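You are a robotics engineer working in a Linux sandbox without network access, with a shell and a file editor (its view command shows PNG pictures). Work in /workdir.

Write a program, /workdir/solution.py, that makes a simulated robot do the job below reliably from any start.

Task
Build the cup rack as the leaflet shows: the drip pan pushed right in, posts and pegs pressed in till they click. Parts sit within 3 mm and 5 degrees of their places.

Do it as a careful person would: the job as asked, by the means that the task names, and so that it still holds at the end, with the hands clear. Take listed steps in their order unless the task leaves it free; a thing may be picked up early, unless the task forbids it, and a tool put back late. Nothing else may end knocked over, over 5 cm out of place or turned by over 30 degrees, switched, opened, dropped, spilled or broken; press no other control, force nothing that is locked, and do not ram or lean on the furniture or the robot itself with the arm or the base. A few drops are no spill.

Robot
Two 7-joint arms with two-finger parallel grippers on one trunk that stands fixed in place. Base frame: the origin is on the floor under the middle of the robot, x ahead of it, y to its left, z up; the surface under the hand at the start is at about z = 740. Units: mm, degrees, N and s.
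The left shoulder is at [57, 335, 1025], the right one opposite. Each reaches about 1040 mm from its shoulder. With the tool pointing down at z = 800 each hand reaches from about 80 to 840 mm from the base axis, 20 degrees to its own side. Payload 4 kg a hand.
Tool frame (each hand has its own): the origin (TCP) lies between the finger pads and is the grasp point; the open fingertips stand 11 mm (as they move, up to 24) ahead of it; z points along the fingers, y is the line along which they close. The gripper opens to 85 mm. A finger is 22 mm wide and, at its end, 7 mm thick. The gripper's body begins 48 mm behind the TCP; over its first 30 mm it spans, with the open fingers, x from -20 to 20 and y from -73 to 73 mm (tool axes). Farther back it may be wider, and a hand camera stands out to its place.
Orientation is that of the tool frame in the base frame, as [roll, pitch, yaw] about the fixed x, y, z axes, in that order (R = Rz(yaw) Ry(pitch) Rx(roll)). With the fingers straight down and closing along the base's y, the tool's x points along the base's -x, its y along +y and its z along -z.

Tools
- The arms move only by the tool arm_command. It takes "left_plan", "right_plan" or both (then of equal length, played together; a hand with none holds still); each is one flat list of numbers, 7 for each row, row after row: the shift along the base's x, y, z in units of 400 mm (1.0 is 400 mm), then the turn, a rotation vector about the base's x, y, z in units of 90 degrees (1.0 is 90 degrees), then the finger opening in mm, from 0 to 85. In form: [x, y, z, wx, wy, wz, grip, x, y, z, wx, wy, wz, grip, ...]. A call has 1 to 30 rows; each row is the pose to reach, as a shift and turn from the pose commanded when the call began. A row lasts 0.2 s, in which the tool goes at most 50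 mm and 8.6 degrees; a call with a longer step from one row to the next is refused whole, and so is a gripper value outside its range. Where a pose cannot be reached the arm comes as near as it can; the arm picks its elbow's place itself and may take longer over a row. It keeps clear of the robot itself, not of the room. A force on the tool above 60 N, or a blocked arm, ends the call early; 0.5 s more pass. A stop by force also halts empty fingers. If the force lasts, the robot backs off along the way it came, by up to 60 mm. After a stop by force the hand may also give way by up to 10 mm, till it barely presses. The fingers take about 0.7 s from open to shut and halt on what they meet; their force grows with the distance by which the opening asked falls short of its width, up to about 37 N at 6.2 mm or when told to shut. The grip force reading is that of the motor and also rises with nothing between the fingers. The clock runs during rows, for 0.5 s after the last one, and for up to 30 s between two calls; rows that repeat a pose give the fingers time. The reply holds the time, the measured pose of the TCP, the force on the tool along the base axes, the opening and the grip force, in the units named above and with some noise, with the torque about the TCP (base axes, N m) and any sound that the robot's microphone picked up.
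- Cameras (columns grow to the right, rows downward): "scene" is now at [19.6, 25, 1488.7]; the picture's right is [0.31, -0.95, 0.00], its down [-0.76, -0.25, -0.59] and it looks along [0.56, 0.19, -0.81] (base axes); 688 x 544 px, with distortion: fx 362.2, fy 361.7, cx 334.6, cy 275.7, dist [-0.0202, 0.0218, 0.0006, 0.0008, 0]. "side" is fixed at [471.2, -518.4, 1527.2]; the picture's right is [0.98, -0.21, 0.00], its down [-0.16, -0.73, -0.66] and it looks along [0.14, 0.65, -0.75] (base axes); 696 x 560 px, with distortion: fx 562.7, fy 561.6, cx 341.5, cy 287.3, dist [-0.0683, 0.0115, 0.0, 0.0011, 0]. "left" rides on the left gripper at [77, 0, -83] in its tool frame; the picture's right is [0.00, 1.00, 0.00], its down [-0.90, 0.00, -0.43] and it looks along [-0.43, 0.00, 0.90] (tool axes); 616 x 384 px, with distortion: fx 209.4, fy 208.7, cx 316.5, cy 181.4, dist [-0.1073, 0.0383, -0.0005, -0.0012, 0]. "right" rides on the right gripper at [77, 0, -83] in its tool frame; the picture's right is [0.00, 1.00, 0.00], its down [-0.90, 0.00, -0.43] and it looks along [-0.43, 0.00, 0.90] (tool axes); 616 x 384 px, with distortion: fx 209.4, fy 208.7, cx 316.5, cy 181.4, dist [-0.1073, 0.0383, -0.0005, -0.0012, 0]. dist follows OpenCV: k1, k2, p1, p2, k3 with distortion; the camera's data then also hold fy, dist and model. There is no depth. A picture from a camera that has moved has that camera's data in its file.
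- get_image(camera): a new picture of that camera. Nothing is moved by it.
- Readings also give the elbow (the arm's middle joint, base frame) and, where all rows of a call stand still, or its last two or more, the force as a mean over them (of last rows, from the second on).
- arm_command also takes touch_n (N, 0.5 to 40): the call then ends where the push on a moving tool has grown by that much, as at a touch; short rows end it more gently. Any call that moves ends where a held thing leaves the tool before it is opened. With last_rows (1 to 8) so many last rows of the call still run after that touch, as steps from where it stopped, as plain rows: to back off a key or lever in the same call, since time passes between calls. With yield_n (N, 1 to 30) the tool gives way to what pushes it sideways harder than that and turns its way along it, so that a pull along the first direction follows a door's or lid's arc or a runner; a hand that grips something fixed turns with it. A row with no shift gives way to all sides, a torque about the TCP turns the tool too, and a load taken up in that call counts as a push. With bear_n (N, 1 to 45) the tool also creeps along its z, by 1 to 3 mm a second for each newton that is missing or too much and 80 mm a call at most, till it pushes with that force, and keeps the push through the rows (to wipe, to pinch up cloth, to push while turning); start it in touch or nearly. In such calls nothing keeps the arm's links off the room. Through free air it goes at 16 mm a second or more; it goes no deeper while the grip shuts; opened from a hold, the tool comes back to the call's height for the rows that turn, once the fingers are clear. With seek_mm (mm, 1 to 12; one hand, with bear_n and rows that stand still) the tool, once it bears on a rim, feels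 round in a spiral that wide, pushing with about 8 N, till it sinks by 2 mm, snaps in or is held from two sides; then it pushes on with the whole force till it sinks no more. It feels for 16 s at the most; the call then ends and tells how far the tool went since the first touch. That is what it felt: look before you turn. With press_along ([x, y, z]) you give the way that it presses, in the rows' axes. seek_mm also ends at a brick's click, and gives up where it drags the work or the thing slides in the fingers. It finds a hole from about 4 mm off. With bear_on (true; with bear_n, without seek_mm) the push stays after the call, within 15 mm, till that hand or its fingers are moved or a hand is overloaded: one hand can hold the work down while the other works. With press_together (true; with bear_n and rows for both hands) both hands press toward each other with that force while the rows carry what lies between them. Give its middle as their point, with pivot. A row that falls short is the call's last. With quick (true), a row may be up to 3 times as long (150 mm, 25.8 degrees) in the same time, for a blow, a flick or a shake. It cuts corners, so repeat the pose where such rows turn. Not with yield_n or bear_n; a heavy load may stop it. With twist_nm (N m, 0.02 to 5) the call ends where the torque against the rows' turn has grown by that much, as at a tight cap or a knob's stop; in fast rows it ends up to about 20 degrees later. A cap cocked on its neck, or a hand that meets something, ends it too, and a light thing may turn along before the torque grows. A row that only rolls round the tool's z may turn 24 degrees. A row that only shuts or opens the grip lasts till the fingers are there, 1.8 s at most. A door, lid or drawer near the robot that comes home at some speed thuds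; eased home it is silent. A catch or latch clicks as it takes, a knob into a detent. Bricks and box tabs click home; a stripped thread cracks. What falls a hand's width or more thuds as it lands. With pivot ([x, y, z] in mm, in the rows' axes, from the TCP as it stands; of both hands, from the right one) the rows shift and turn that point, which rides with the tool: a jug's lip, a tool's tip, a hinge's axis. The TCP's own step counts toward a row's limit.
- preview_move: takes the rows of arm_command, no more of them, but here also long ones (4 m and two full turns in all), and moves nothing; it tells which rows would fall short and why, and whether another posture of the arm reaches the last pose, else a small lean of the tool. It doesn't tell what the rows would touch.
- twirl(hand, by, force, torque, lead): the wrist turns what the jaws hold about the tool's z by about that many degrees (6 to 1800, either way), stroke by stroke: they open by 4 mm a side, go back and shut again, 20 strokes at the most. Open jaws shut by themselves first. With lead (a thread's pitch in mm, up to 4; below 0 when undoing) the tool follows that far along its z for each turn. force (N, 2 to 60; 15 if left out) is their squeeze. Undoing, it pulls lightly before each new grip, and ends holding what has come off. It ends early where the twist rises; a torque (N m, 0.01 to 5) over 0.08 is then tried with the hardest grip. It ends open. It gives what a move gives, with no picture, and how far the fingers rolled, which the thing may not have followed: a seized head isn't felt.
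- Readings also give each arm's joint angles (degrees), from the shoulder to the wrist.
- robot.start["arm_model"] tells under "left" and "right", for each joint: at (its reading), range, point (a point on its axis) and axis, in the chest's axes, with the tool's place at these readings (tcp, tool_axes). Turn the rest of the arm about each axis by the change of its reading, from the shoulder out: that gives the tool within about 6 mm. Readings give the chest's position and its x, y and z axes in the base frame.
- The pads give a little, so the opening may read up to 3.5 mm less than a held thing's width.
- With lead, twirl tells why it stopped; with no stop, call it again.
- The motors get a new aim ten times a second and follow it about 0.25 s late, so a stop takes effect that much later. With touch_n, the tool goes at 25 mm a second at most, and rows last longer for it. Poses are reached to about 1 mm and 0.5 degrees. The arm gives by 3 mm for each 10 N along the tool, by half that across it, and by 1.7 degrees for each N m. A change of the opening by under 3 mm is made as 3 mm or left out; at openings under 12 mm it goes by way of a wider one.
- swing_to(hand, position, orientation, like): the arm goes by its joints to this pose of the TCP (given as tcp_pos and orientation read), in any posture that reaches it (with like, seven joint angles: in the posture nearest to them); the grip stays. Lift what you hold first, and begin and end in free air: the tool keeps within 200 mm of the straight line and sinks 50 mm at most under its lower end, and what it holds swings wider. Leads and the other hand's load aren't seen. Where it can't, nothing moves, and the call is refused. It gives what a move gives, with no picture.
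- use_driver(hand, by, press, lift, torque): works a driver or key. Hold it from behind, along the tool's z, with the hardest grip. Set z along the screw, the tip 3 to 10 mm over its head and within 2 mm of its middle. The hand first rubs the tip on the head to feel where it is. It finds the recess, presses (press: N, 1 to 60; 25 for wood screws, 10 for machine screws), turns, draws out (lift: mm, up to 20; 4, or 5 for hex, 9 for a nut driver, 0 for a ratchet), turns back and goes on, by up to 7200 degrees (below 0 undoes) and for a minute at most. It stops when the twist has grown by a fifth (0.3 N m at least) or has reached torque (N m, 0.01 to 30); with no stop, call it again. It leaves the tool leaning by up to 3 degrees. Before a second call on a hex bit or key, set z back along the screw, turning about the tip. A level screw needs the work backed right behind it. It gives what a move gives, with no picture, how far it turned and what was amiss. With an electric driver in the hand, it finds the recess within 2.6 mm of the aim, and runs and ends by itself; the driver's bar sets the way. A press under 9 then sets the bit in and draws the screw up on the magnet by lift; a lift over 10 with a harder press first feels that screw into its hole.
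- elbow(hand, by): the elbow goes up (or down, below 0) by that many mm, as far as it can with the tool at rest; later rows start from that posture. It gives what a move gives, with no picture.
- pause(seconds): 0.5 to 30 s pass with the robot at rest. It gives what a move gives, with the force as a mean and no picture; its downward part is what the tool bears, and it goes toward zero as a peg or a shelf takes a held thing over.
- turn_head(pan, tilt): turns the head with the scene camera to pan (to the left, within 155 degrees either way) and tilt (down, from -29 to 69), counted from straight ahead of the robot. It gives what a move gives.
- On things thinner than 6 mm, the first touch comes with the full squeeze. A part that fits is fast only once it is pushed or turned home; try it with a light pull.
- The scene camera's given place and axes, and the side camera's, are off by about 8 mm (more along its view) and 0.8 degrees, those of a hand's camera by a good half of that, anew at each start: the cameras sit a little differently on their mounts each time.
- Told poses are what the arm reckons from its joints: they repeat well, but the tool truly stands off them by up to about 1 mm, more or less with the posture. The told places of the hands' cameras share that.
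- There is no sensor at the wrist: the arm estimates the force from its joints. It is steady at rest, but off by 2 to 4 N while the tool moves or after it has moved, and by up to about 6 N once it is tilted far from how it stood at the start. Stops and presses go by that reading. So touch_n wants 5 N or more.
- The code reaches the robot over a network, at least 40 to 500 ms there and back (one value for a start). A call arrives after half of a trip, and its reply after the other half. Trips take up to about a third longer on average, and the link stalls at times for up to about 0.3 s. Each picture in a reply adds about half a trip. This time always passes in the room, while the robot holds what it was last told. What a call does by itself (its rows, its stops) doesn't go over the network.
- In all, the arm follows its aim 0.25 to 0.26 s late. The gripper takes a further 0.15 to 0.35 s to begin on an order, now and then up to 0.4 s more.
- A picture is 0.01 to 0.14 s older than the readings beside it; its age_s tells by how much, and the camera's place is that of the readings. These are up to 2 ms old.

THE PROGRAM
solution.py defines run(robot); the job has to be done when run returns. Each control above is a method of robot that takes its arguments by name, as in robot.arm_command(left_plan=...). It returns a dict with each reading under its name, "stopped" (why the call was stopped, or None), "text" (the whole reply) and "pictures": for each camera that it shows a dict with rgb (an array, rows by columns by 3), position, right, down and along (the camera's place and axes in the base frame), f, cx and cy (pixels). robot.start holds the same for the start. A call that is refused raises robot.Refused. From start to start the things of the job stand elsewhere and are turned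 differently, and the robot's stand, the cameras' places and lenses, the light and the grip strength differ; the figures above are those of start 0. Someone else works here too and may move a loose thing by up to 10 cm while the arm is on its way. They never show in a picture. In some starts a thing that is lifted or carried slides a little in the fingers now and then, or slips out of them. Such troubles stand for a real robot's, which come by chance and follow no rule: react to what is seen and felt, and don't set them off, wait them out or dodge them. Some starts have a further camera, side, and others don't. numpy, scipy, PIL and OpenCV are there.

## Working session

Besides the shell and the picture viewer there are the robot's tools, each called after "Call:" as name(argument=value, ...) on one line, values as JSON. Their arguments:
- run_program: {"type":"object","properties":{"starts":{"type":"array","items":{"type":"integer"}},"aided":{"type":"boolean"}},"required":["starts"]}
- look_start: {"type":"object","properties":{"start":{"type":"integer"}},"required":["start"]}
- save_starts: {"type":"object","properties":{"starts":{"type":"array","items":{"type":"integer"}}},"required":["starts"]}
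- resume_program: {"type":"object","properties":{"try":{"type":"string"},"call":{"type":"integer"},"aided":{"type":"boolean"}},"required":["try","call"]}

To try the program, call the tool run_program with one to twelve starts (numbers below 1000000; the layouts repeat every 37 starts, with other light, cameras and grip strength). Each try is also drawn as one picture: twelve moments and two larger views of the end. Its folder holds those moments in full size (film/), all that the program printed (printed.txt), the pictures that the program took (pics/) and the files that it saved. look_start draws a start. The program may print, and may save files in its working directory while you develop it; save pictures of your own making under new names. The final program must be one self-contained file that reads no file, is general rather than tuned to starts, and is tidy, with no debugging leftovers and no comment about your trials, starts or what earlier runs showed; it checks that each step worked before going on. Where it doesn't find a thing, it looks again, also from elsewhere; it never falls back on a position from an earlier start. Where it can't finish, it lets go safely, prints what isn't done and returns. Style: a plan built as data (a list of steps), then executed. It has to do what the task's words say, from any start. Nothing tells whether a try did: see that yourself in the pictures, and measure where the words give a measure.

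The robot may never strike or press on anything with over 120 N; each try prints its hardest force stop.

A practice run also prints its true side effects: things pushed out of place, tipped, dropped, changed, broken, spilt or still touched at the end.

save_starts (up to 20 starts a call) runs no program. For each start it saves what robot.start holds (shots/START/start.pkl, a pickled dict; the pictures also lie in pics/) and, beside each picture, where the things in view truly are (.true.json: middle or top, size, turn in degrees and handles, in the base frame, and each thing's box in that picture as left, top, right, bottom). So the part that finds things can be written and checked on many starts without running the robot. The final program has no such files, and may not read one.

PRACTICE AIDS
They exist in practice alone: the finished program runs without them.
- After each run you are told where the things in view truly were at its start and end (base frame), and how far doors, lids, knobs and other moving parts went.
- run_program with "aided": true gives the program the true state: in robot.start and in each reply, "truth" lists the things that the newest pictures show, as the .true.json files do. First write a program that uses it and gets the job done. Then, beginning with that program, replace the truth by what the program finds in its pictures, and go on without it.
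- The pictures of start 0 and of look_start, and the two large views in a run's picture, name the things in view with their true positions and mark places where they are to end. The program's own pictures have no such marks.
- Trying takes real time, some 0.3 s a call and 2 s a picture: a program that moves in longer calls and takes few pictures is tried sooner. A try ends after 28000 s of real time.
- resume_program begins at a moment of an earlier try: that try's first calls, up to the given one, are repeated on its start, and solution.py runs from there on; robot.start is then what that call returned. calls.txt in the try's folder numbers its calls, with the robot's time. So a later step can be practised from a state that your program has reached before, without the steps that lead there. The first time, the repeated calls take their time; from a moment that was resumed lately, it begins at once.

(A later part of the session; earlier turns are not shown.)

```bash
cd /workdir; cat src/j_plan.py src/i_work.py
```

```text
# ----------------------------------------------------------------------------
# The plan, in the leaflet's order
# ----------------------------------------------------------------------------

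# seat: the part's pose in its host. way: from the seat to where it enters. via: from there to where it is
# let down beside the host. bias: how far off its line it is led. play: how far (mm, degrees) it can sit
# off that line. loose: how far short of the seat it stands by itself. beyond: how far past the seat the
# hand aims. press: with how many newtons it then bears. clicks: a click must be heard.
Step = collections.namedtuple("Step", "kind host seat way via bias play loose beyond press clicks",
                              defaults=(None, None, None, (0, 0, 0), (0, 0, 0), (0.3, 0.3), 0, 0, 0, False))

PLAN = [
    Step(BASE),
    Step(PAN, BASE, PAN_SEAT, PAN_WAY, bias=(0, 0, 3.5), play=(1.5, 0.5), beyond=3),
    Step(COMB, BASE, at(0, 0, 28), (0, 0, 33), play=(1, 0.5), beyond=0.5),
    Step(HOLDER, BASE, HOLDER_SEAT, (0, 0, 27), via=(20, 0, 0), bias=(-1.3, 0, 0), play=(1.2, 1.5), beyond=0.5),
    Step(DIVIDER, HOLDER, at(3.5, 0, 4), (0, 0, 82), loose=35),
    *[Step(POST, BASE, at(x, y, 36), (0, 0, 26), loose=4, press=30, clicks=True) for x, y in CORNERS],
    Step(TIER, BASE, at(0, 0, 141), (0, 0, 45), press=10),
    *[Step(PEG, TIER, at(x, 0, 6), (0, 0, 20), loose=4, press=25, clicks=True) for x in SOCKETS],
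    *[Step(BAR, TIER, at(x, 0, 24), (0, 0, 21), press=20) for x in (108, -108)],
]
TRIES = 8       # for each step


def run(robot):
    """Looks the table over and does the open steps, till a fresh look shows that none is left."""
    worker, setbacks = Worker(robot), collections.Counter()
    while max(setbacks.values(), default=0) < TRIES:
        step = None
        try:
            worker.recover()
            worker.survey()
            if all(map(worker.is_done, PLAN)):
                break
            for step in itertools.filterfalse(worker.is_done, PLAN):
                worker.setbacks = setbacks[id(step)]
                worker.do(step)
            setbacks[None] += 2
        except (Setback, robot.Refused) as setback:
            note("SETBACK", setback)
            setbacks[id(step)] += 1
    try:
        worker.recover()
        worker.make_way()
    except (Setback, robot.Refused) as setback:
        print(f"While clearing the hands: {setback}")
    for step in itertools.filterfalse(worker.is_done, PLAN):
        print(f"Not done: {step.kind.name}")

# ----------------------------------------------------------------------------
# Looking, fetching and fitting
# ----------------------------------------------------------------------------

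# Where the left hand looks down from (x, y, yaw); the right one mirrors it.
SURVEY = [(380, 230, 0), (620, 280, 0), (660, 250, 90), (600, 540, 90), (690, 300, 180), (600, 560, 270),
          (580, 220, 270)]
SURVEY_HEIGHT = 1010.0
LEGS = 8                    # the most that one try at a step may take
PARKED = (440, 620, 1040)
SNUG = 2.3, 4.5             # how far (mm, degrees) off its seat a part that was just put in may be seen
# How a part may have moved between the pads: slid sideways and down (mm), and swivelled (degrees).
SLIDES = [(0, down, 0) for down in (0, 3, 7, 12)]
SLIPS = [*itertools.product((-10, -5, 0, 5, 10), (0, 5, 10, 15), (-6, 0, 6)),
         *itertools.product([0], (0, 6, 12), [*range(-36, -6, 6), *range(12, 37, 6)])]
SHOVES = [at(yaw=a) @ at(6, yaw=-a) for a in range(0, 360, 60)]     # how a thing on the table may have been pushed
# Where round a mouth a part is tried; between the lists the hand looks again.
SPOTS = [[(radius * np.cos(a), radius * np.sin(a), 0) for a in np.linspace(0, 2 * np.pi, count, False)]
         for radius, count in ((0, 1), (0, 1), (1.8, 5), (3.6, 8))]


class Setback(Exception):
    """Something did not go as it should; the step may be tried again."""


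class Replan(Exception):
    """Things stand otherwise than the present leg was planned for."""


class Worker:
    def __init__(self, robot):
        self.robot = robot
        self.arms = [Arm(robot, name) for name in ("left", "right")]
        self.bench = Bench()
        self.origin = None          # pose and host of the part in hand, before it was taken
        self.setbacks = 0           # at the present step
        self.searches = 0           # how often in a row something was not found

    # Looking

    def survey(self):
        """Both hands look the table over, and everything on it is found anew."""
        views = []
        for arm in self.arms:
            if self.bench.things and arm.tool[2, 3] < SURVEY_HEIGHT - 20:
                x, y, yaw = SURVEY[0]
                self.travel(arm, at(x, arm.side * y, SURVEY_HEIGHT, yaw) @ DOWN)
        for x, y, yaw in SURVEY:
            paths = {}
            for arm in self.arms:
                arm.grip = FULL_OPENING
                paths[arm] = rows_along(arm.sweep(at(x, arm.side * y, SURVEY_HEIGHT, arm.side * yaw) @ DOWN))
            follow(paths)
            views += [arm.look() for arm in self.arms]
        if not self.bench.things:
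            self.calibrate(views)
        self.bench.update(views)
        if self.bench.lacking():
            spot = self.likely_spot()
            self.bench.update(views + self.look_round(spot), spot)
        self.searches = self.searches + 1 if self.bench.lacking() else 0

    def likely_spot(self):
        """Where to look for something that is lacking: where it was last, later farther and farther off."""
        if not self.bench.missing:
            return CHANCE.uniform((400, -300), (850, 550))
        lost = self.bench.missing[-1 - self.searches % len(self.bench.missing)]
        astray = min(130, 45 * self.searches) * CHANCE.uniform(-1, 1, 2)
        return np.clip(apply(lost.pose, lost.kind.model.middle)[:2] + astray, (250, -450), (950, 700))

    def look_round(self, spot):
        """Close pictures of a spot from several sides."""
        note("look round", spot, [k.name for k in self.bench.lacking()])
        arm, views = min(self.arms, key=lambda arm: norm(spot - arm.pivots[1, :2])), []
        self.make_way(arm)
        for yaw in CHANCE.uniform(0, 72) + np.arange(0, 360, 72):
            poses = np.array([at(*spot, TABLE + 110, yaw) @ pose((-back, 0, 0), (0, -lean, 0)) @ DOWN
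                              for back in (40, 110, 180) for lean in (0, 20)])
            lifts = np.maximum(0, lift_needed(arm, poses, self.bench.heights(), 40))
            poses[:, 2, 3] += lifts
            costs = reach_costs(arm, poses) + lifts / 10 + np.linalg.norm(poses[:, :2, 3] - spot, axis=1) / 30
            if costs.min() < NO_WAY:
                self.travel(arm, poses[costs.argmin()])
                views.append(arm.look())
        return views

    def calibrate(self, views):
        for arm in self.arms:
            arm.wood = wood_chroma([view for view in views if view.arm is arm])
        rough, space = Bench(), colour_space(views, 12)
        rough.top = table_top(space)
        rough.take_stock(views, space, list(KIT)[:5], rough=True)
        if rough.things:
            calibrate(views, solids(rough.things), (12, 10, 8, 7, 6, 5, 4, 3, 2, 2))
        self.bench.update(views)
        if self.bench.things:
            calibrate(views, solids(self.bench.things), (7, 6, 5, 4, 3, 2, 2))

    def in_sight(self, arm, thing, tool):
        """How much of a thing's edges the hand's camera would see from this pose."""
        view, others = arm.preview(tool), self.bench.near(thing.pose[:3, 3], [thing, arm.load]) + arm.carried(tool)
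        points = apply(thing.pose, view.edge_points(thing.kind.model, thing.pose, others)[0])
        return np.minimum(1, 200 / np.linalg.norm(points - view.eye, axis=1)).sum()

    def vantage(self, arm, thing, tool):
        """A free pose near this one from which the hand's camera sees the thing well."""
        poses = np.array([shifted(tool, (r * np.cos(a), r * np.sin(a), 25 + r / 3))
                          for r, ways in ((0, 1), (80, 6), (160, 8)) for a in np.linspace(0, 2 * np.pi, ways, False)])
        poses[1:, 2, 3] += np.maximum(0, lift_needed(arm, poses[1:], self.bench.heights([arm.load]), 25))
        worth = np.array([self.in_sight(arm, thing, T) for T in poses]) * (reach_costs(arm, poses) < NO_WAY)
        note("vantage", worth[0], worth.max())
        return poses[0] if worth[0] >= min(150, 0.6 * worth.max()) else poses[worth.argmax()]

    def locate(self, thing, view):
        """Corrects the place of a thing's group on the table from a new picture. Tells by how much."""
        group, before = self.bench.group(thing), thing.pose
        members = [thing] + [t for t in group if t is not thing and not t.on_its_way]
        others = self.bench.near(thing.pose[:3, 3], members + [view.arm.load]) + view.arm.carried(view.tool)
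        fit = fit_resting(thing.kind, solids(members), [view], others, trust=0.04 if len(group) == 1 and not thing.step else 1)
        for shove in SHOVES if fit.score < 0.72 else ():
            rival = fit_resting(thing.kind, [(model, shove @ T) for model, T in solids(members)], [view], others)
            if rival.score > fit.score + 0.05:
                fit, rival.motion = rival, rival.motion @ shove
                note("shoved", fit.score, (fit.motion @ before - before)[:3, 3])
        note("locate", thing.kind.name, fit.score, fit.change)
        if fit.score < max(0.3, LIKELY - 0.06 * self.setbacks):
            raise Setback(f"the {thing.kind.name} is not where it was")
        self.bench.shift(thing.root, fit.motion)
        if thing.host:
            fit = self.bench.measure(thing, [view], view.arm.carried(view.tool))
            if fit.score < 0.4:
                raise Setback(f"the {thing.kind.name} is not in the {thing.host.kind.name}")
            self.bench.shift(thing, fit.pose @ inv(thing.pose))
        return max(gap(before, thing.pose))

    def check_load(self, arm, view):
        """Measures how the part sits in the fingers. It is taken to have moved only if that fits clearly better."""
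        thing, held = arm.load, view.tool @ arm.hold
        pads = view.tool @ at(z=12) @ pose(turn=(0, np.degrees(np.arctan2(-view.tool[2, 0], -view.tool[2, 2])), 0))
        fits = [Fit([(thing.kind.model, held)], [view], pads, [0.12, 0.12, 0.12, 0.08, 0.08, 0.08])]

        def tried(aside, down, swivel):
            T = pads @ pose((aside, 0, down), (0, swivel, 0)) @ inv(pads) @ held
            return Fit([(thing.kind.model, T)], [view], pads, [0.6, 0.3, 0.8, 0.5, 0.8, 0.3])

        def merit(fit):
            moved = inv(pads) @ fit.pose @ inv(held) @ pads
            oddness = 0.8 * abs(moved[0, 3]) + max(0.3 * moved[2, 3], -1.5 * moved[2, 3]) + 0.4 * norm(turn_of(moved))
            return fit.score - (fit is not fits[0]) * (0.02 + 0.065 * np.sqrt(oddness)) * (100 / fits[0].edges) ** 0.4

        fits += [tried(*slide) for slide in SLIDES]
        if max(fit.score for fit in fits[:2]) < SURE:
            fits += [tried(*slip) for slip in SLIPS]
        fit = max(fits, key=merit)
        note("hold", thing.kind.name, fits[0].score, fits.index(fit), fit.score, (inv(view.tool) @ fit.pose - arm.hold)[:3, 3], turn_of(inv(view.tool) @ fit.pose @ inv(arm.hold)), arm.opening)
        if fit.score < 0.36:
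            raise Setback(f"the {thing.kind.name} is not in the fingers as it should be")
        arm.hold = inv(view.tool) @ fit.pose
        self.bench.shift(thing, fit.pose @ inv(thing.pose))

    # Moving

    def travel(self, arm, goal):
        """Goes to goal round or over everything that stands in between."""
        for attempt in range(3):
            arm.raise_elbow()
            if attempt == 2:
                arm.swing(shifted(arm.tool, (0, 0, 50)))
            arm.follow(rows_along(plan_path(arm, goal, self.bench)[0], 36 if arm.load else ROW_SHIFT))
            note("travel", arm.name, goal[:3, 3], gap(arm.tool, goal), arm.joints)
            self.expect_load(arm)
            if max(gap(arm.tool, goal)) < 4:
                return
            if arm.reply["stopped"]:
                break
        raise Setback(f"the {arm.name} hand does not get to its place")

    def expect_load(self, arm):
        arm.slipped |= arm.opening < 1
        if arm.load and arm.slipped:
            note("DROP", arm.load.kind.name, (arm.tool @ arm.hold)[:3, 3], self.origin[0][:3, 3])
            raise Setback(f"the {arm.load.kind.name} has slipped out of the fingers")

    def make_way(self, arm=None):
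        """Takes the other hand aside."""
        for other in self.arms:
            x, y, z = PARKED
            goal = at(x, other.side * y, z, other.side * 90) @ DOWN
            if other is not arm and gap(other.tool, goal)[0] > 20:
                self.travel(other, goal)

    def lower(self, arm, goal, touch=8):
        """Goes the last bit gently. Tells how far short of goal it touched.

        The force reading wavers in motion, so a touch counts only where a second go gets no farther.
        """
        way = unit(goal[:3, 3] - arm.tool[:3, 3])
        short = (goal - arm.tool)[:3, 3] @ way
        for go in range(4):
            nearly = shifted(goal, -way * min(6, short / 2))
            arm.follow(between(arm.tool, nearly, 5) + between(nearly, goal, 2), touch_n=touch + 2 * go)
            note("lower", goal[:3, 3] - arm.tool[:3, 3], arm.force)
            self.expect_load(arm)
            before, short = short, (goal - arm.tool)[:3, 3] @ way
            if not arm.reply["stopped"] or short < 3 or go and before - short < 2:
                break
        return short

    # Handling

    def take(self, arm, thing, grip):
        """Closes the fingers on a part."""
        self.make_way(arm)
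        arm.grip = grip.opening
        self.travel(arm, thing.pose @ grip.pose @ HOVER)
        if self.locate(thing, arm.look()) > 6:
            raise Replan
        goal = thing.pose @ grip.pose
        arm.move(goal @ at(z=-35))
        thing.failures[arm, grip] += 10
        if self.lower(arm, shifted(goal, (0, 0, -grip.dig))) < 3 + grip.dig:
            arm.set_grip(0)
            note("grip", arm.opening, arm.force, arm.reply[arm.name + "_finger_force"])
        if not -min(3, grip.width / 2) < arm.opening - grip.width < 3:
            self.withdraw(arm, grip.opening)
            raise Setback(f"the fingers do not get hold of the {thing.kind.name}")
        miss = inv(arm.tool) @ goal
        arm.hold = pose(miss[:3, 3] * [1, 0, 1], turn_of(miss) * [0, 1, 0]) @ grip.hold
        arm.load, arm.slipped, arm.clicked, self.origin = thing, False, False, (thing.pose, thing.host)

    def lift(self, arm):
        thing = arm.load
        goal, thing.host, thing.step = shifted(arm.tool, thing.lift), None, None
        arm.move(goal, step=12)
        self.expect_load(arm)
        self.check_load(arm, arm.look())

    def withdraw(self, arm, opening):
        arm.set_grip(opening)
        arm.move(arm.tool @ HOVER, step=15)

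    def let_go(self, arm, opening, place, host=None):
        thing, arm.load = arm.load, None
        self.bench.shift(thing, place @ inv(thing.pose))
        thing.host = host
        self.withdraw(arm, opening)

    def bring(self, leg, place):
        """Sets a part down at another place on the table."""
        arm, thing = leg.arm, leg.thing
        self.take(arm, thing, leg.grip)
        self.lift(arm)
        self.travel(arm, shifted(place @ inv(arm.hold), (0, 0, 16)))
        self.check_load(arm, arm.look())
        self.lower(arm, shifted(place @ inv(arm.hold), (0, 0, -1)), 5)
        self.let_go(arm, leg.grip.opening, shifted(place, (0, 0, -height_over_table(thing, place))))
        thing.failures.clear()
        self.locate(thing, arm.look())

    def nudge(self, thing):
        """Shoves a hemmed-in part clear, if that promises to help."""
        stroke = not thing.host and plan_nudge(self.bench, self.arms, thing)
        if stroke:
            arm, start, end = stroke
            note("nudge", start[:3, 3], end[:3, 3])
            self.make_way(arm)
            arm.grip = 0
            self.travel(arm, start @ HOVER)
            self.locate(thing, arm.look())
            if self.lower(arm, start) < 3:
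                self.lower(arm, end, 12)
            arm.move(arm.tool @ HOVER, step=15)
            self.survey()
            raise Replan

    def feel_in(self, arm, tool_at, depth, spots):
        """Tries the part in hand at spots round a mouth, and tells whether it went in.

        tool_at(out, aside) is the tool's pose with the part that far out, and that far off its line.
        """
        out = depth
        for aside in spots:
            arm.move(tool_at(out, aside), step=10)
            short = self.lower(arm, tool_at(0, aside))
            note("enter", short, np.array(aside), arm.force, arm.clicked)
            if arm.clicked or short < min(12, depth / 2.3):
                return True
            out = max(depth, short + 4)
            arm.move(tool_at(out, aside), step=10)
        return False

    def enter(self, arm, grip, step, host, seat):
        """Brings the part in hand to the mouth of its seat, and lets it in as far as it goes lightly."""
        stop = -step.beyond if grip.firm else step.loose
        depth = norm(step.way) - stop

        def tool_at(out, aside):
            return host.pose @ pose((stop + out) * unit(step.way) + step.bias + aside) @ seat @ inv(arm.hold)

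        self.travel(arm, self.vantage(arm, host, tool_at(depth, step.via)))
        view = arm.look()
        self.check_load(arm, view)
        self.locate(host, view)
        if gap(arm.tool, tool_at(depth, step.via))[0] > 40:
            self.travel(arm, shifted(tool_at(depth, step.via), (0, 0, 25)))
        for spots in SPOTS:
            if self.lower(arm, tool_at(depth, step.via)) > 4:
                raise Setback(f"something is in the way of the {step.kind.name}")
            view = arm.look()
            self.check_load(arm, view)
            if self.in_sight(arm, host, view.tool) > 100:
                self.locate(host, view)
            if self.feel_in(arm, tool_at, depth, spots):
                return
        raise Setback(f"the {step.kind.name} does not go in")

    def press(self, arm, step, host):
        inward = (-host.pose[:3, :3] @ unit(step.way)).tolist()
        if step.press:
            arm.follow([arm.tool] * 8, bear_n=step.press, press_along=inward)
        if step.clicks and not arm.clicked:
            arm.follow([arm.tool] * 10, bear_n=42, press_along=inward)
        note("press", arm.force, arm.clicked)

    def fit_in(self, leg, step, host, seat):
        """Puts a part into its seat, or pushes on one that is on its way in, and checks where it sits."""
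        arm, thing, grip = leg.arm, leg.thing, leg.grip
        self.take(arm, thing, grip)
        if thing.step is step:
            self.lower(arm, host.pose @ pose(np.divide(step.bias, 3) - (step.beyond + 0.5) * unit(step.way)) @ seat @ inv(arm.hold))
        else:
            self.lift(arm)
            self.enter(arm, grip, step, host, seat)
        if grip.firm:
            self.press(arm, step, host)
        thing.step, thing.seat, thing.way_out = step, seat, seat[:3, :3].T @ step.way
        thing.home = step.clicks and arm.clicked
        self.let_go(arm, grip.opening, host.pose @ seat, host)
        view = arm.look()
        if self.in_sight(arm, host, view.tool) > 100:
            self.locate(host, view)
        self.judge(thing, view)

    def judge(self, thing, view):
        """Measures whether a part is home; one that sits askew is no longer taken to be on its way in."""
        fit, step = self.bench.measure(thing, [view]), thing.step
        if fit.score < 0.4:
            thing.home = False
            raise Setback(f"the {thing.kind.name} is not in its seat")
        self.bench.shift(thing, fit.pose @ inv(thing.pose))
        miss, tilt = thing.misfit(thing.pose)
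        note("seated", thing.kind.name, fit.score, miss, tilt)
        out = miss @ unit(step.way)
        if max(-out, norm(np.cross(miss, unit(step.way)))) > SNUG[0] or tilt > SNUG[1]:
            thing.step = step if thing.home else None
        elif out < SNUG[0] and not step.clicks:
            thing.home = True
            self.bench.shift(thing, pose(-out * thing.host.pose[:3, :3] @ unit(step.way)))

    def put_back(self, arm):
        """Lets the part in hand down where it came from, or else at a place that is easier to reach."""
        thing, (origin, host) = arm.load, self.origin
        with contextlib.suppress(Setback):
            self.check_load(arm, arm.look())
        if host:
            way_out = origin[:3, :3] @ thing.way_out

            def tool_at(out, aside):
                return shifted(origin @ inv(arm.hold), out * unit(way_out) + aside)

            self.travel(arm, tool_at(norm(way_out), (0, 0, 0)))
            self.feel_in(arm, tool_at, norm(way_out), SPOTS[0] + SPOTS[2] + SPOTS[3])
            return host
        tools = np.array([origin] + rest_places(self.bench, thing)) @ inv(arm.hold)
        cloud = self.bench.cloud([thing])
        costs = reach_costs(arm, tools) + [room_cost(T, arm.opening, cloud) + np.dot(gap(arm.tool, T), (0.05, 0.1))
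                                           for T in tools]
        self.travel(arm, shifted(tools[costs.argmin()], (0, 0, 16)))
        self.lower(arm, tools[costs.argmin()], 5)

    def recover(self):
        """Empties the hands."""
        for arm in self.arms:
            if arm.load:
                host = arm.load.host
                try:
                    if not arm.slipped and not host:
                        host = self.put_back(arm)
                except (Setback, self.robot.Refused):
                    if not arm.slipped:
                        self.lower(arm, shifted(arm.tool, (0, 0, TABLE + 25 - arm.tool[2, 3])), 5)
                finally:
                    self.let_go(arm, min(FULL_OPENING, arm.opening + 16), arm.tool @ arm.hold, host)

    # Steps

    def is_done(self, step):
        return any(thing.step is step and thing.home for thing in self.bench.things)

    def in_the_way(self, step, host):
        """The loose things that lie where the part of this step has to pass, and whether there is clutter."""
        poses = [host.pose @ pose(shift) @ step.seat for shift in
                 [*np.linspace((0, 0, 0), step.way, 4), np.add(step.way, step.via), np.add(step.way, (0, 0, 20))]]
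        things = [thing for thing in self.bench.things if not thing.host and not thing.step
                  and min(step.kind.model.clearance(apply(inv(T) @ thing.pose, thing.kind.model.skin)) for T in poses) < 3]
        return things, any(self.bench.clutter[footprint(step.kind.model, T)].mean() > 2 for T in poses)

    def clear_away(self, thing, site):
        """Moves a loose part off the rack's site, if it can be gripped."""
        places = rest_places(self.bench, thing, site)
        leg = places and plan_leg(self.bench, self.arms, thing, [[place] for place in places], False)
        note("clear", thing.kind.name, leg and leg.cost)
        if leg and leg.cost > CRAMPED:
            self.nudge(thing)
        if leg and leg.cost < NO_WAY:
            self.bring(leg, places[leg.goal])

    def plan(self, step, host, first):
        """The easiest next leg for a step, with the seats that it may lead to. Parts in `first` go before others."""
        for thing in self.bench.all(step.kind):
            if thing.step is step:
                leg = plan_leg(self.bench, self.arms, thing, [[host.pose @ thing.seat]], relay=False, firm=True)
                if leg.cost < NO_WAY and thing.pushes < 2:
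                    thing.pushes += 1
                    return leg, [thing.seat]
                thing.step, thing.pushes = None, 0
        things = [thing for thing in self.bench.all(step.kind) if not thing.step]
        things = [thing for thing in things if thing.host is host or thing in first] or things
        if not things:
            raise Setback(f"no {step.kind.name} is to be seen")
        seats = [step.seat @ twin for twin in step.kind.twins]
        goals = [[host.pose @ pose(out * unit(step.way)) @ seat for out in (norm(step.way), step.loose, 0)]
                 for seat in seats]
        legs = [plan_leg(self.bench, self.arms, thing, goals, relay=False) for thing in things]
        if min(leg.cost for leg in legs) > RELAY:
            legs = [plan_leg(self.bench, self.arms, thing, goals) for thing in things]
        return min(legs, key=lambda leg: leg.cost), seats

    def place_base(self, step):
        """Clears a site for the rack and sets the base there."""
        if not self.bench.all(BASE):
            raise Setback("no base is to be seen")
        base, small = self.bench.all(BASE)[0], small_parts(self.bench)
        sites = [(cost + plan_leg(self.bench, self.arms, base, [[site]], False, small).cost, site)
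                 for cost, site in rack_sites(self.bench, self.arms)]
        if not sites:
            raise Setback("there is no room for the rack")
        cost, site = min(sites, key=lambda entry: entry[0])
        note("site", cost, site[:2, 3], yaw_of(site))
        for thing in small:
            if crowding(apply(thing.pose, thing.kind.model.corners[::4]), site[None])[0] > CLEARING:
                self.clear_away(thing, site)
        if gap(site, base.pose)[0] > 0.1:
            leg = plan_leg(self.bench, self.arms, base, [[site]], False)
            if leg.cost >= NO_WAY:
                raise Setback("there is no way to bring the base to a free site")
            self.bring(leg, site)
        base.step, base.home = step, True

    def advance(self, step):
        """Carries out the next leg of a step."""
        host = self.bench.all(step.host)[0]
        blockers, cluttered = self.in_the_way(step, host)
        if step.kind in (PAN, HOLDER) and (cluttered or not all(thing.kind.grips for thing in blockers)):
            host.step = None
            raise Setback(f"the base has to be moved to make room for the {step.kind.name}")
        for thing in blockers:
            if thing.kind.grips and thing.kind is not step.kind:
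                self.clear_away(thing, host.root.pose)
        leg, seats = self.plan(step, host, blockers)
        note("leg", step.kind.name, leg.cost, leg.arm.name, leg.grip.pose[:3, 3], lean_of(leg.thing.pose @ leg.grip.pose), leg.goal)
        if leg.cost > CRAMPED:
            self.nudge(leg.thing)
        if leg.cost >= NO_WAY:
            if not leg.thing.host:
                self.bench.forget(leg.thing)
            raise Setback(f"there is no way to bring the {step.kind.name} to its place")
        if leg.place is None:
            self.fit_in(leg, step, host, seats[leg.goal])
        else:
            self.bring(leg, leg.place)

    def do(self, step):
        for _ in range(LEGS):
            with contextlib.suppress(Replan):
                self.advance(step) if step.host else self.place_base(step)
            if self.is_done(step):
                return
        raise Setback(f"the {step.kind.name} does not get to its place")
```

```bash
cd /workdir; cat src/g_bench.py src/h_routes.py
```

```text
# ----------------------------------------------------------------------------
# What stands where
# ----------------------------------------------------------------------------

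KIT = {TIER: 1, BASE: 1, COMB: 1, PAN: 1, HOLDER: 1, BAR: 2, POST_BLOCK: 1, DIVIDER: 1, PEG: 3, POST: 4}
SURE, LIKELY = 0.62, 0.48       # shares of a model's edges that must be found
TOLERANCE = 3.0, 5.0            # how far (mm, degrees) a part may sit off its seat


class Thing:
    """A part, or a block that holds parts. It moves with its host, if it has one."""

    def __init__(self, kind, T, host=None):
        self.kind, self.pose, self.host = kind, T, host
        self.step, self.seat = None, None           # the step that it was put in for, and its place in the host
        self.home, self.pushes = False, 0           # whether it sits in that place; how often it was pushed on
        self.way_out = np.array([0, 0, 36.0])       # the shift that frees it from a host, in its own frame
        self.failures = collections.Counter()       # added costs of the holds that have failed on it

    @property
    def on_its_way(self):
        return self.step is not None and not self.home

    @property
    def lift(self):
        """The shift that frees it."""
        return self.pose[:3, :3] @ self.way_out if self.host else np.array([0, 0, 22.0])

    @property
    def root(self):
        return self.host.root if self.host else self

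    def misfit(self, T):
        """How far its middle is off its seat (host's axes) at this pose, and by what angle it is turned."""
        middle, seated = self.kind.model.middle, inv(self.host.pose) @ T
        return apply(seated, middle) - apply(self.seat, middle), gap(seated, self.seat)[1]


def solids(things):
    return [(thing.kind.model, thing.pose) for thing in things]


def level_frame(T):
    return pose(T[:3, 3])


def cell_of(points):
    cells = ((points[..., :2] - GRID_CORNER) / CELL).round().astype(int)
    return tuple(np.moveaxis(np.clip(cells, 0, np.array(GRID_SIZE) - 1), -1, 0))


def fit_resting(kind, members, views, others=(), slack=0.03, trust=1.0):
    """Fits things that rest on the table as one. The first is of this kind; it is taken to have been
    mixed up if that fits better by more than trust."""
    T = members[0][1]
    best = None
    for mixup in [np.eye(4)] + (list(kind.mixups) if trust < 1 else []):
        swap = T @ mixup @ inv(T)
        if mixup[2, 2] < 0:         # end for end: a lying rod is turned on the table
            if T[2, 2] > 0.5:
                continue
            swap = turned(np.eye(4), (0, 0, 180), apply(T, mixup[:3, 3] / 2))
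        frame = level_frame(swap @ T @ pose(kind.model.middle))
        fit = Fit([(m, swap @ U) for m, U in members], views, frame, [5, 5, slack, 0.01, 0.01, 5], (6, 4, 2, 2), others)
        fit.motion = frame @ at(*fit.change[:2], 0, fit.change[5]) @ inv(frame) @ swap
        fit.pose = fit.motion @ T
        fit.score *= colour_match(kind, fit.pose, views, [(m, fit.motion @ U) for m, U in members[1:]] + list(others))
        if best is None or fit.beats(best, trust):
            best = fit
    return best


def sheets(cells):
    """Those of the cells that belong to something as large as a leaflet."""
    cells = cv2.morphologyEx(cells.astype(np.uint8), cv2.MORPH_CLOSE, np.ones((3, 3)))
    cells = cv2.morphologyEx(cells, cv2.MORPH_OPEN, np.ones((33, 61)), borderValue=0)
    return cv2.dilate(cells, np.ones((5, 5))) > 0


class Bench:
    """The table with the things on it."""

    def __init__(self):
        self.things = []
        self.missing = []                                   # things that are no longer where they were
        self.top = np.ones(GRID_SIZE, bool)
        self.clutter = np.full(GRID_SIZE, 400, np.float32)  # heights of all that is not of the kit

    def all(self, kind):
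        return [thing for thing in self.things if thing.kind is kind]

    def group(self, thing):
        """The thing's root, and everything that moves with it."""
        return self.riders(thing.root)

    def riders(self, thing):
        """The thing, and everything that sits in it."""
        return [thing] + [rider for t in self.things if t.host is thing for rider in self.riders(t)]

    def shift(self, thing, motion):
        for rider in self.riders(thing):
            rider.pose = motion @ rider.pose

    def forget(self, thing):
        """Has a thing looked for anew."""
        self.things.remove(thing)
        self.missing.append(thing)

    def near(self, point, skip=()):
        return solids(t for t in self.things if t not in skip and norm((t.pose[:3, 3] - point)[:2]) < 330)

    @staticmethod
    def unpack(kind, T):
        """The things that belong together when one of this kind is found at T."""
        thing = Thing(kind, T)
        if kind is POST_BLOCK:
            return [thing] + [Thing(POST, T @ at(x, y, 4), thing) for x, y in POST_HOLES]
        if kind is DIVIDER and T[2, 2] > 0.9:
            thing.host = Thing(DIVIDER_BLOCK, T @ at(z=-4))
            return [thing, thing.host]
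        return [thing]

    def find(self, kind, views, space, members=None, rough=False, depth=14):
        """The best fit for one more thing of this kind that rests on the table, or None."""
        allowed = self.top.copy()
        for thing in self.things:
            if thing.kind not in (POST_BLOCK, DIVIDER_BLOCK):
                allowed &= ~footprint(thing.kind.model, thing.pose)
        members = members or (lambda T: solids(self.unpack(kind, T)))

        def tried(T, trust):
            seen = best_views(views, kind.model, T, 1 if rough else 4)
            return seen and fit_resting(kind, members(T), seen, self.near(T[:3, 3]), 6 if rough else 0.03, trust)

        guesses = [guess for template in kind.templates for guess in template.search(space, allowed, depth)]
        best = None
        for rank, (_, T) in enumerate(sorted(guesses, key=lambda guess: -guess[0])):
            fit = tried(T, 1)
            if fit and fit.score > 0.36:
                fit = tried(fit.pose, 0)
            if fit and fit.score > (best.score if best else LIKELY + 0.08 * (rank > 30)) and not self.taken(kind, fit.pose):
                best = fit
                if best.score > SURE:
                    break
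        return best

    def taken(self, kind, T):
        """Whether one of this kind is known to be there already."""
        return any((kind.model.depth(apply(inv(thing.pose) @ T, kind.model.core)) > 0).mean() > 0.3 for thing in self.all(kind))

    def lacking(self):
        return [kind for kind, count in KIT.items() if len(self.all(kind)) < count]

    def take_stock(self, views, space, wanted=KIT, rough=False, spot=None):
        """Looks for the kit's things that are not known yet; harder, if the pictures are close ones of a spot."""
        for kind in wanted:
            lost = [thing for thing in self.missing if thing.kind is kind]
            while kind in self.lacking():
                fit = self.find(kind, views, space, rough=rough, depth=14 if spot is None else 30 if lost else 250)
                found = fit and self.unpack(kind, fit.pose)
                unmoved = fit and any(norm(apply(t.pose, kind.model.middle) - fit.middle) < 4 for t in lost)
                if lost and not (unmoved or fit and fit.score > SURE + 0.06):
                    if spot is None:
                        break
                    near = [thing for thing in self.things if norm(thing.pose[:2, 3] - spot) < 420]
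                    stray = fit_stray(kind, lost[-1].pose, spot, views, near, self.top, self.clutter)
                    if stray and stray.score > LIKELY and (not fit or stray.beats(fit, 0.04)):
                        found = [Thing(kind, kind.upright(stray.pose))]
                if not found:
                    break
                self.things += found
                note("found", kind.name, fit and fit.score, found[0].pose[:3, 3], yaw_of(found[0].pose), found[0].pose[2, :3])

    def measure(self, thing, views, others=()):
        """Fits a thing that sits in a host. One that is not home yet may be anywhere on its way in."""
        starts, spread = [thing.pose], [0.4, 0.4, 0.04, 0.4, 0.4, 0.4]
        if thing.on_its_way:
            way, (play, swivel) = np.array(thing.step.way), thing.step.play
            starts = [thing.host.pose @ pose(out * unit(way)) @ thing.seat for out in np.arange(0, norm(way), 6)]
            spread = [*np.where(way, 2, [play, play, 0.3]), swivel, swivel, swivel]
        others = self.near(thing.pose[:3, 3], self.riders(thing)) + list(others)
        fits = [Fit([(thing.kind.model, T)], views, T @ pose(thing.kind.model.middle), spread, (4, 3, 2, 2), others)
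                for T in starts]
        fits[0].score += 0.03
        for fit in fits:
            fit.score *= colour_match(thing.kind, fit.pose, views, others)
        best = max(fits, key=lambda fit: fit.score)
        note("  measure", thing.kind.name, best.score, fits.index(best), best.change)
        return best

    def inspect(self, thing, views):
        """A part that has been put in stays home, unless the pictures show clearly that it is not."""
        seen = best_views(views, thing.kind.model, thing.pose, 5)
        others = self.near(thing.pose[:3, 3], [thing])
        if sum(len(view.edge_points(thing.kind.model, thing.pose, others)[0]) for view in seen) > 160:
            thing.home = False
            fit = self.measure(thing, seen)
            miss, tilt = thing.misfit(fit.pose)
            thing.home = fit.score > 0.4 and norm(miss) < TOLERANCE[0] and tilt < TOLERANCE[1]
            note("inspect", thing.kind.name, fit.score, norm(miss), tilt, thing.home)

    def follow_up(self, root, views, space):
        """Checks that a thing on the table, with all that sits in it, is still there; if not, it is missing."""
        group = self.group(root)
        steady = [thing for thing in group if not thing.on_its_way]
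        members, seen = solids(steady), best_views(views, root.kind.model, root.pose, 4)
        fit = seen and fit_resting(root.kind, members, seen, self.near(root.pose[:3, 3], steady))
        note("check", root.kind.name, fit and fit.score, fit and fit.change)
        if fit and fit.score > SURE:
            self.shift(root, fit.motion)
        elif root.step or root.kind in (BASE, POST_BLOCK) and len(group) > 1:
            self.things = [thing for thing in self.things if thing not in group]
            moved = self.find(root.kind, views, space, lambda T: [(m, T @ inv(root.pose) @ U) for m, U in members])
            self.things += group
            if moved and moved.score > (fit.score + 0.04 if fit else 0):
                turned_round = moved.pose[:3, 0] @ root.pose[:3, 0] < 0
                self.shift(root, (moved.pose @ root.kind.mixups[0] if turned_round else moved.pose) @ inv(root.pose))
            elif fit and fit.score > LIKELY:
                self.shift(root, fit.motion)
        elif root.kind.grips:
            self.forget(root)

    def update(self, views, spot=None):
        """Checks that the known things are still there, and looks for all others."""
        space = colour_space(views, 36)
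        self.top = table_top(space)
        for root in [thing for thing in self.things if not thing.host]:
            self.follow_up(root, views, space)
        for thing in self.things:
            if thing.host and thing.home and not thing.step.clicks:
                self.inspect(thing, views)
        doubtful = [thing for thing in self.things + self.missing if thing.host and not thing.home]
        self.things, self.missing = ([t for t in things if t not in doubtful] for things in (self.things, self.missing))
        for thing in doubtful:
            seen = best_views(views, thing.kind.model, thing.pose, 4)
            fit = thing.kind in self.lacking() and thing.host in self.things and seen and self.measure(thing, seen)
            if fit and fit.score > LIKELY:
                thing.pose = fit.pose
                self.things.append(thing)
            else:
                self.missing.append(thing)
        for thing in [thing for thing in self.things if thing.host and thing.host not in self.things]:
            self.forget(thing)
        self.take_stock(views, space, spot=spot)
        self.missing = [thing for thing in self.missing if thing.kind in self.lacking()]
        self.map_clutter(space)

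    def map_clutter(self, space):
        """Whatever hides the wood from all sides and is not of the kit is taken to be in the way."""
        blocked = (space[WOOD] < 0.12) | (space.sum(axis=0) < 0.3)
        heights = np.cumprod(blocked | np.roll(blocked, -1, axis=0), axis=0).sum(axis=0) * LAYER
        heights = cv2.morphologyEx(heights.astype(np.float32), cv2.MORPH_OPEN, np.ones((2, 2)))
        for thing in self.things:
            heights[footprint(thing.kind.model, thing.pose, 10)] = 0
        heights[np.cumsum(self.top, axis=0) == 0] = 0       # nothing stands before the table or beside it
        heights[(np.cumsum(self.top, axis=0) <= 4) | (np.cumsum(self.top[:, ::-1], axis=1)[:, ::-1] <= 4)
                & (heights < 60)] = 0
        sheet = sheets((heights > 0) & self.top)            # these hide all behind them, but lean back
        heights[sheet] = np.minimum(heights, 2.2 * CELL * np.cumsum(sheet, axis=0))[sheet]
        by_wall = self.top & ~sheet & (np.cumsum(self.top[::-1], axis=0)[::-1] < 30)
        for thing in self.things:                           # nor can the wood be seen between a part and the wall
            for behind in np.arange(0, thing.kind.model.high[2], 15):
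                heights[by_wall & footprint(thing.kind.model, shifted(thing.pose, (behind, 0, 0)), 14)] = 0
        self.clutter = np.minimum(self.clutter, heights)

    def heights(self, skip=()):
        heights = self.clutter.copy()
        for thing in self.things:
            if thing not in skip:
                for piece in thing.kind.model.pieces:
                    under = footprint(piece, thing.pose)
                    heights[under] = np.maximum(heights[under], apply(thing.pose, piece.corners)[:, 2].max() - TABLE)
        for thing in self.missing:      # it may lie on top of whatever is there
            around = footprint(thing.kind.model, thing.pose, 60)
            heights[around] = heights[around].max(initial=0) + min(60, thing.kind.model.high[2])
        return heights

    def cloud(self, skip=()):
        """Points on everything that the hand must keep clear of."""
        rim = self.clutter - cv2.erode(self.clutter, np.ones((3, 3)))
        points = [apply(t.pose, t.kind.model.skin) for t in self.things if t not in skip]
        for drop in np.arange(0, 280, 14):
            cells = np.argwhere(rim > drop) if drop else 2 * np.argwhere(self.clutter[::2, ::2] > 0)
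            points.append(np.c_[GRID_CORNER + CELL * cells, TABLE + self.clutter[tuple(cells.T)] - drop])
        return np.vstack(points)
< truncated lines 287-303 >
..., 2, 2], -1, 1)))


def reach_costs(arm, tools):
    """How awkward it is for the arm to stand at each of the tool poses, and to come and go."""
    costs = np.full(len(tools), NO_WAY)
    wrists = tools[:, :3, 3] - arm.hand_length * tools[:, :3, 2]
    maybe = np.linalg.norm(wrists - arm.pivots[1], axis=1) < arm.length
    if maybe.any():
        ease = arm.postures(np.vstack([shifted(tools[maybe], (0, 0, 20)), tools[maybe] @ HOVER]))[1]
        ease, lean = ease.reshape(2, -1).min(axis=0), lean_of(tools[maybe])
        costs[maybe] = np.where(ease < 0, NO_WAY, np.maximum(0, 22 - ease) ** 2 / 25 + (lean / 22) ** 2.7)
    return costs


def room_cost(tool, opening, cloud):
    """How tight it is for the hand at this pose."""
    hand = hand_model(opening)
    if apply(tool, hand.corners)[:, 2].min() < TABLE:
        return NO_WAY
    points = apply(inv(tool), cloud)
    by_tips = points[:, 2] > -20
    room = min(2 * hand.clearance(points[by_tips]), hand.clearance(points[~by_tips]))
    return min(NO_WAY, max(0, 18 - room) ** 2 / 4 + 8 * max(0, 6 - room) ** 2)


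def hold_costs(arms, grips, poses, cloud):
    """The cost of holding a part at each pose: rows by pose, columns by arm and grip."""
    tools = np.array([T @ grip.pose for T in poses for grip in grips])
    costs = np.array([reach_costs(arm, tools) for arm in arms]).reshape(len(arms), len(poses), len(grips))
    for i, T in enumerate(poses):
        near = cloud[np.linalg.norm(cloud[:, :2] - T[:2, 3], axis=1) < 380]
        for k in np.flatnonzero(costs[:, i].min(axis=0) < NO_WAY):
            costs[:, i, k] += grips[k].cost + room_cost(T @ grips[k].pose, grips[k].opening, near)
    return np.hstack(costs)


def room_map(bench, skip):
    """For each cell, how far it is from any thing, and how far from the table's edges."""
    return [cv2.distanceTransform(np.pad(free, 1).astype(np.uint8), cv2.DIST_L2, 5)[1:-1, 1:-1] * CELL
            for free in (bench.heights(skip) == 0, bench.top)]


def plan_points(model, T=np.eye(4)):
    """Points all over the ground plan of a model."""
    points = apply(T, model.skin) * [1, 1, 0]
    return points[np.unique((points / 10).round(), axis=0, return_index=True)[1]]


def least(field, points, places):
    """The lowest value of a map under a set of points, for each of many poses of the set."""
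    return np.concatenate([field[cell_of(points @ some[:, :2, :3].transpose(0, 2, 1) + some[:, None, :2, 3])].min(axis=1)
                           for some in np.array_split(places, 36)])


def places_on_table(step, yaw_step):
    return np.array([at(x, y, TABLE, yaw) for yaw in range(0, 360, yaw_step)
                     for x in range(260, 720, step) for y in range(-260, 560, step)])


def height_over_table(thing, T):
    return apply(T, thing.kind.model.corners)[:, 2].min() - TABLE


def rest_places(bench, thing, site=None):
    """Free places within easy reach where a part can be set down, turned every way; if given, off the rack's site."""
    free, inside = room_map(bench, [thing])
    if site is not None:
        free[footprint(BASE.model, site, 80) | footprint(HOLDER.model, site @ HOLDER_SEAT, 80)
             | footprint(PAN.model, site @ pose(PAN_WAY) @ PAN_SEAT, 35)] = 0
    places, chosen, rests = places_on_table(30, 30), [], list(thing.kind.relay_rests)
    if not thing.host and all(rest[2, :3] @ thing.pose[2, :3] < 0.9 for rest in rests):
        middle = apply(thing.pose, thing.kind.model.middle)
        rests.append(shifted(thing.pose, -np.r_[middle[:2], TABLE + height_over_table(thing, thing.pose)]))
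    for rest in rests:
        points = plan_points(thing.kind.model, rest)
        room = np.minimum(least(free, points, places), least(inside, points, places) - 15)
        worth = np.minimum(room, 70) - np.linalg.norm(places[:, :2, 3] - [430, 0], axis=1) / 8
        for same_yaw in np.split(np.arange(len(places)), 12):
            picked = []
            for k in same_yaw[np.argsort(-worth[same_yaw])]:
                if room[k] > 14 and len(picked) < 3 and all(gap(places[k], P)[0] > 110 for P in picked):
                    picked.append(places[k])
            chosen += [P @ rest for P in picked]
    return chosen


def lift_needed(arm, poses, heights, margin):
    """How much higher than each pose the hand, with its load, must be to keep a margin from everything."""
    body = [(hand_model(max(arm.opening, arm.grip)), np.eye(4))] + arm.carried(np.eye(4))
    points = np.vstack([apply(T, model.skin[::2]) for model, T in body]).astype(np.float32)
    grown = cv2.dilate(heights, np.ones((2 * round(0.7 * margin / CELL) + 1,) * 2))
    floor = TABLE + np.where(grown > 0, grown + margin, min(margin, SKIM))
    return np.array([(floor[cell_of(moved)] - moved[:, 2]).max() for moved in (apply(T, points) for T in poses)])


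def profile(arm, goal, poses, from_start, to_goal, heights):
    """The heights for poses between here and goal: a load goes as low as it can, an empty hand stays up."""
    low, margins = poses[:, 2, 3].copy(), np.array([2, 8, 14, 22])[np.digitize(np.minimum(from_start, to_goal), (14, 32, 56))]
    for margin in set(margins):
        low[margins == margin] += lift_needed(arm, poses[margins == margin], heights, margin)
    for end, distance in ((arm.tool, from_start), (goal, to_goal)):
        low = np.maximum(low, end[2, 3] - (SLOPE * np.maximum(0, distance - 16) if arm.load else np.maximum(0, distance - 130)))
    return low if arm.load else np.maximum(low, poses[:, 2, 3])


def find_way(arm, goal, sweep, heights, inside):
    """The cheapest way over a grid of places, as (cost, rows of x, y and the share of the turn)."""
    ends = np.array([arm.tool[:2, 3], goal[:2, 3]])
    spots = np.vstack([ends, np.mgrid[150:950:30, -780:880:30].reshape(2, -1).T])
    apart = np.linalg.norm(spots[:, None] - ends, axis=2)
    near = apart.sum(axis=1) < norm(ends[0] - ends[1]) + 600
    spots, apart = spots[near], apart[near]
    shares = np.r_[0, 1, apart[2:, 0] / apart[2:].sum(axis=1)]
    poses = sweep(goal, shares)
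    poses[:, :2, 3] = spots
    poses[:, 2, 3] = profile(arm, goal, poses, *apart.T, heights)
    toll = 1 + np.maximum(0, 8 - arm.postures(poses)[1]) ** 2 / 8
    if arm.load:
        corners = np.array([apply(T @ arm.hold, arm.load.kind.model.corners) for T in poses])
        middles = cell_of(corners.mean(axis=1))
        toll += (corners[..., 2].min(axis=1) - TABLE) / 20 + cv2.blur(heights, (15, 15))[middles] / 5
        toll += np.maximum(0, 90 - inside[middles]) / 10
    a, b = KDTree(spots).query_pairs(70, output_type="ndarray").T
    costs = np.linalg.norm(poses[a, :3, 3] - poses[b, :3, 3], axis=1) * (toll[a] + toll[b]) / 2 + 1
    total, onward = dijkstra(coo_matrix((costs, (a, b)), (len(spots),) * 2), False, 1, True)
    chain = [0]
    while chain[-1] != 1:
        chain.append(onward[chain[-1]])
    return total[0], np.c_[spots, shares][chain]


def plan_path(arm, goal, bench):
    """Poses that lead to goal round or over everything in between, and by how much they overstrain the arm."""
    heights, inside = bench.heights(bench.riders(arm.load) if arm.load else ()), room_map(bench, ())[1]
    best = np.inf, None, None
    for sweep in (arm.level_sweep, arm.sweep):
        cost, way = find_way(arm, goal, sweep, heights, inside)
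        counts = np.maximum(np.linalg.norm(np.diff(way[:, :2], axis=0), axis=1) / 12, np.abs(np.diff(way[:, 2])) * 50)
        way = np.vstack([np.linspace(a, b, int(n) + 1, False) for a, b, n in zip(way, way[1:], counts)] + [way[-1]])
        poses = sweep(goal, way[:, 2])
        poses[:, :2, 3] = way[:, :2]
        gone = np.cumsum([0] + [max(4, norm(step)) for step in np.diff(way[:, :2], axis=0)])
        low = profile(arm, goal, poses, gone, gone[-1] - gone, heights)
        poses[:, 2, 3] = (low - SLOPE * np.maximum(0, np.abs(gone[:, None] - gone) - 20)).max(axis=1)
        strain = max(0, 3 - arm.postures(poses)[1].min())
        if cost + 500 * strain < best[0]:
            best = cost + 500 * strain, [arm.tool, *poses, goal], strain
        note("   path", cost, strain, gone[-1], poses[:, 2, 3].max())
        if strain == 0 and gone[-1] < 1.25 * gap(arm.tool, goal)[0] + 200:
            break
    return best[1:]


def can_carry(bench, arm, thing, grip, place):
    """Whether the arm reaches all the way, were it to carry a part by this grip."""
    arm = copy.copy(arm)
    arm.load, arm.hold, arm.opening, arm.grip = thing, grip.hold, grip.width, 0
    arm.tool = shifted(thing.pose @ grip.pose, thing.lift)
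    arm.joints = arm.postures([arm.tool])[0][0]
    return plan_path(arm, shifted(place @ inv(grip.hold), (0, 0, 16)), bench)[1] < 8


Leg = collections.namedtuple("Leg", "cost thing arm grip goal place")


def plan_leg(bench, arms, thing, goals, relay=True, skip=(), firm=False):
    """The first leg of the easiest way to bring a part to one of the goals.

    A goal is a list of poses that the part passes through; a grip that is not firm stops after the
    second and leaves the rest to another. The leg ends at a goal (its number), or at a place where
    the part is set down to be taken by another grip or hand.
    """
    grips, cloud = thing.kind.grips, bench.cloud([*bench.riders(thing), *skip])
    take = hold_costs(arms, grips, [thing.pose], cloud)[0] + [thing.failures[arm, g] for arm in arms for g in grips]
    finish = hold_costs(arms, grips, [T for goal in goals for T in goal], cloud).reshape(len(goals), -1, len(take))
    regrip = NO_WAY if firm else 2 * RELAY * (finish.shape[1] > 2)
    finish = np.where([g.firm for g in grips] * len(arms), finish.max(axis=1), finish[:, :2].max(axis=1) + regrip)
    onward, places = finish, []
    if relay and (take + finish).min() > RELAY:
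        places = rest_places(bench, thing)
    if places:
        rest = hold_costs(arms, grips, places, cloud) + [[height_over_table(thing, place)] for place in places]
        for _ in range(2):
            onward = np.vstack([finish, rest + RELAY + (rest + onward.min(axis=0)).min(axis=1, keepdims=True)])
    total, ends = take + onward, [goal[0] for goal in goals] + places
    for _ in range(12):
        end, hold = np.unravel_index(total.argmin(), total.shape)
        arm, grip = arms[hold // len(grips)], grips[hold % len(grips)]
        if total[end, hold] >= NO_WAY or firm or can_carry(bench, arm, thing, grip, ends[end]):
            break
        total[:, hold] += 2 * RELAY
    if end < len(goals):
        return Leg(total[end, hold], thing, arm, grip, end, None)
    return Leg(total[end, hold], thing, arm, grip, None, ends[end])


def plan_nudge(bench, arms, thing):
    """A stroke of the shut fingers that shoves a hemmed-in part to where it can be gripped, or None."""
    model, loose = thing.kind.model, [thing] + [t for t in bench.all(thing.kind) if not t.host]
    every, others, fixed = (cloud[np.linalg.norm(cloud[:, :2] - thing.pose[:2, 3], axis=1) < 300]
                            for cloud in (bench.cloud(skip) for skip in ((), [thing], loose)))
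    skin = apply(thing.pose, model.skin)
    best, least_cost = None, hold_costs(arms, thing.kind.grips, [thing.pose], others).min() - 100
    for angle in CHANCE.uniform(0, 15) + np.arange(0, 360, 15):
        way = at(yaw=angle)[:3, 0]
        places = [shifted(thing.pose, share * NUDGE * way) for share in (0, 0.3, 0.6, 1)]
        rooms = [model.clearance(apply(inv(T), fixed)) for T in places]
        after = hold_costs(arms, thing.kind.grips, places[-1:], others).min() + CHANCE.uniform(0, 40)
        if min(rooms) < min(0, rooms[0]) - 2.5 or after > least_cost:
            continue
        for point in CHANCE.choice(skin, 40):
            ahead = skin[np.linalg.norm(np.cross(skin - point, way)[:, 2:], axis=1) < 6]
            point = point + way * ((ahead - point) @ way).min()
            tip = max(TABLE + 3, ahead[:, 2].min() + 2)
            touch = at(*point[:2], tip + tip_reach(0), angle + 90 * CHANCE.integers(4)) @ DOWN
            stroke = np.array([shifted(touch, by * way) for by in (-18, 0, NUDGE - 9)])
            room = room_cost(stroke[0], 0, every) + max(room_cost(T, 0, fixed) for T in stroke)
            for arm in arms:
                cost = after + room / 3 + reach_costs(arm, stroke).max() if room < 400 else NO_WAY
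                if cost < least_cost:
                    best, least_cost = (arm, stroke[0], stroke[-1]), cost
    return best


def small_parts(bench):
    return [thing for thing in bench.things if thing.kind in (PEG, BAR) and not thing.host]


def crowding(points, sites):
    """The cost of a small part at these points, for a rack at each site: by the rack, or in the pan's lane."""
    points = ((points - sites[:, None, :3, 3]) @ sites[:, :3, :3])[..., :2]
    rack, lane = (np.linalg.norm(np.maximum(0, np.abs(points - middle) - half), axis=2).min(axis=1)
                  for middle, half in (((13, 0), (133, 70)), ((0, -145), (87, 70))))
    return np.maximum(0, 85 - rack) ** 2 / 40 + np.maximum(0, 32 - lane) ** 2 / 10


def rack_sites(bench, arms, count=6):
    """The best places for the base as (cost, pose): free, with room for the pan, and within reach."""
    base = bench.all(BASE)[0]
    places = np.vstack([places_on_table(20, 10), base.pose[None]])
    free, inside = room_map(bench, bench.group(base) + small_parts(bench))
    body = np.vstack([plan_points(BASE.model), plan_points(HOLDER.model, HOLDER_SEAT)])
    lane = plan_points(PAN.model, pose(PAN_WAY) @ PAN_SEAT)
    tab = (pose(PAN_WAY) @ PAN_SEAT @ at(y=-67))[None, :3, 3]

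    def reach(arm, points):
        distance = np.linalg.norm(points @ places[:, :2, :3].transpose(0, 2, 1) + places[:, None, :2, 3]
                                  - arm.pivots[1, :2], axis=2)
        return (np.maximum(0, np.maximum(distance - 660, 320 - distance)).max(axis=1) / 20) ** 2

    edge = least(inside, body[::3], places)
    cost = np.where(edge < 25, NO_WAY, np.maximum(0, 100 - edge) ** 2 / 160)
    cost += np.maximum(0, 30 - least(inside, lane[::5], places)) / 3
    for points, wanted in ((body, 32), (lane, 24)):
        room = least(free, points, places)
        cost += np.where(room < 10, NO_WAY, np.maximum(0, wanted - room) ** 2 / 15)
    for thing in small_parts(bench):
        cost += np.minimum(CLEARING, crowding(apply(thing.pose, thing.kind.model.corners[::4]), places))
    cost += np.maximum(0, 260 - (places @ np.r_[tab[0], 1])[:, 0]) ** 2 / 200
    corners = np.c_[CORNERS, [0] * 4]
    for kind, points in ((PAN, tab), (HOLDER, HOLDER_SEAT[None, :3, 3]), (POST, corners), (TIER, np.zeros((1, 3)))):
        for thing in bench.all(kind)[:1]:
            nearest = min(arms, key=lambda arm: norm(thing.pose[:2, 3] - arm.pivots[1, :2]))
            cost += reach(nearest, points)
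    cost[:-1] += 10
    best = []
    for k in np.argsort(cost)[:400]:
        if cost[k] < NO_WAY and len(best) < count and all(np.dot(gap(places[k], P), (1, 2)) > 50 for _, P in best):
            best.append((cost[k], places[k]))
    return best
```

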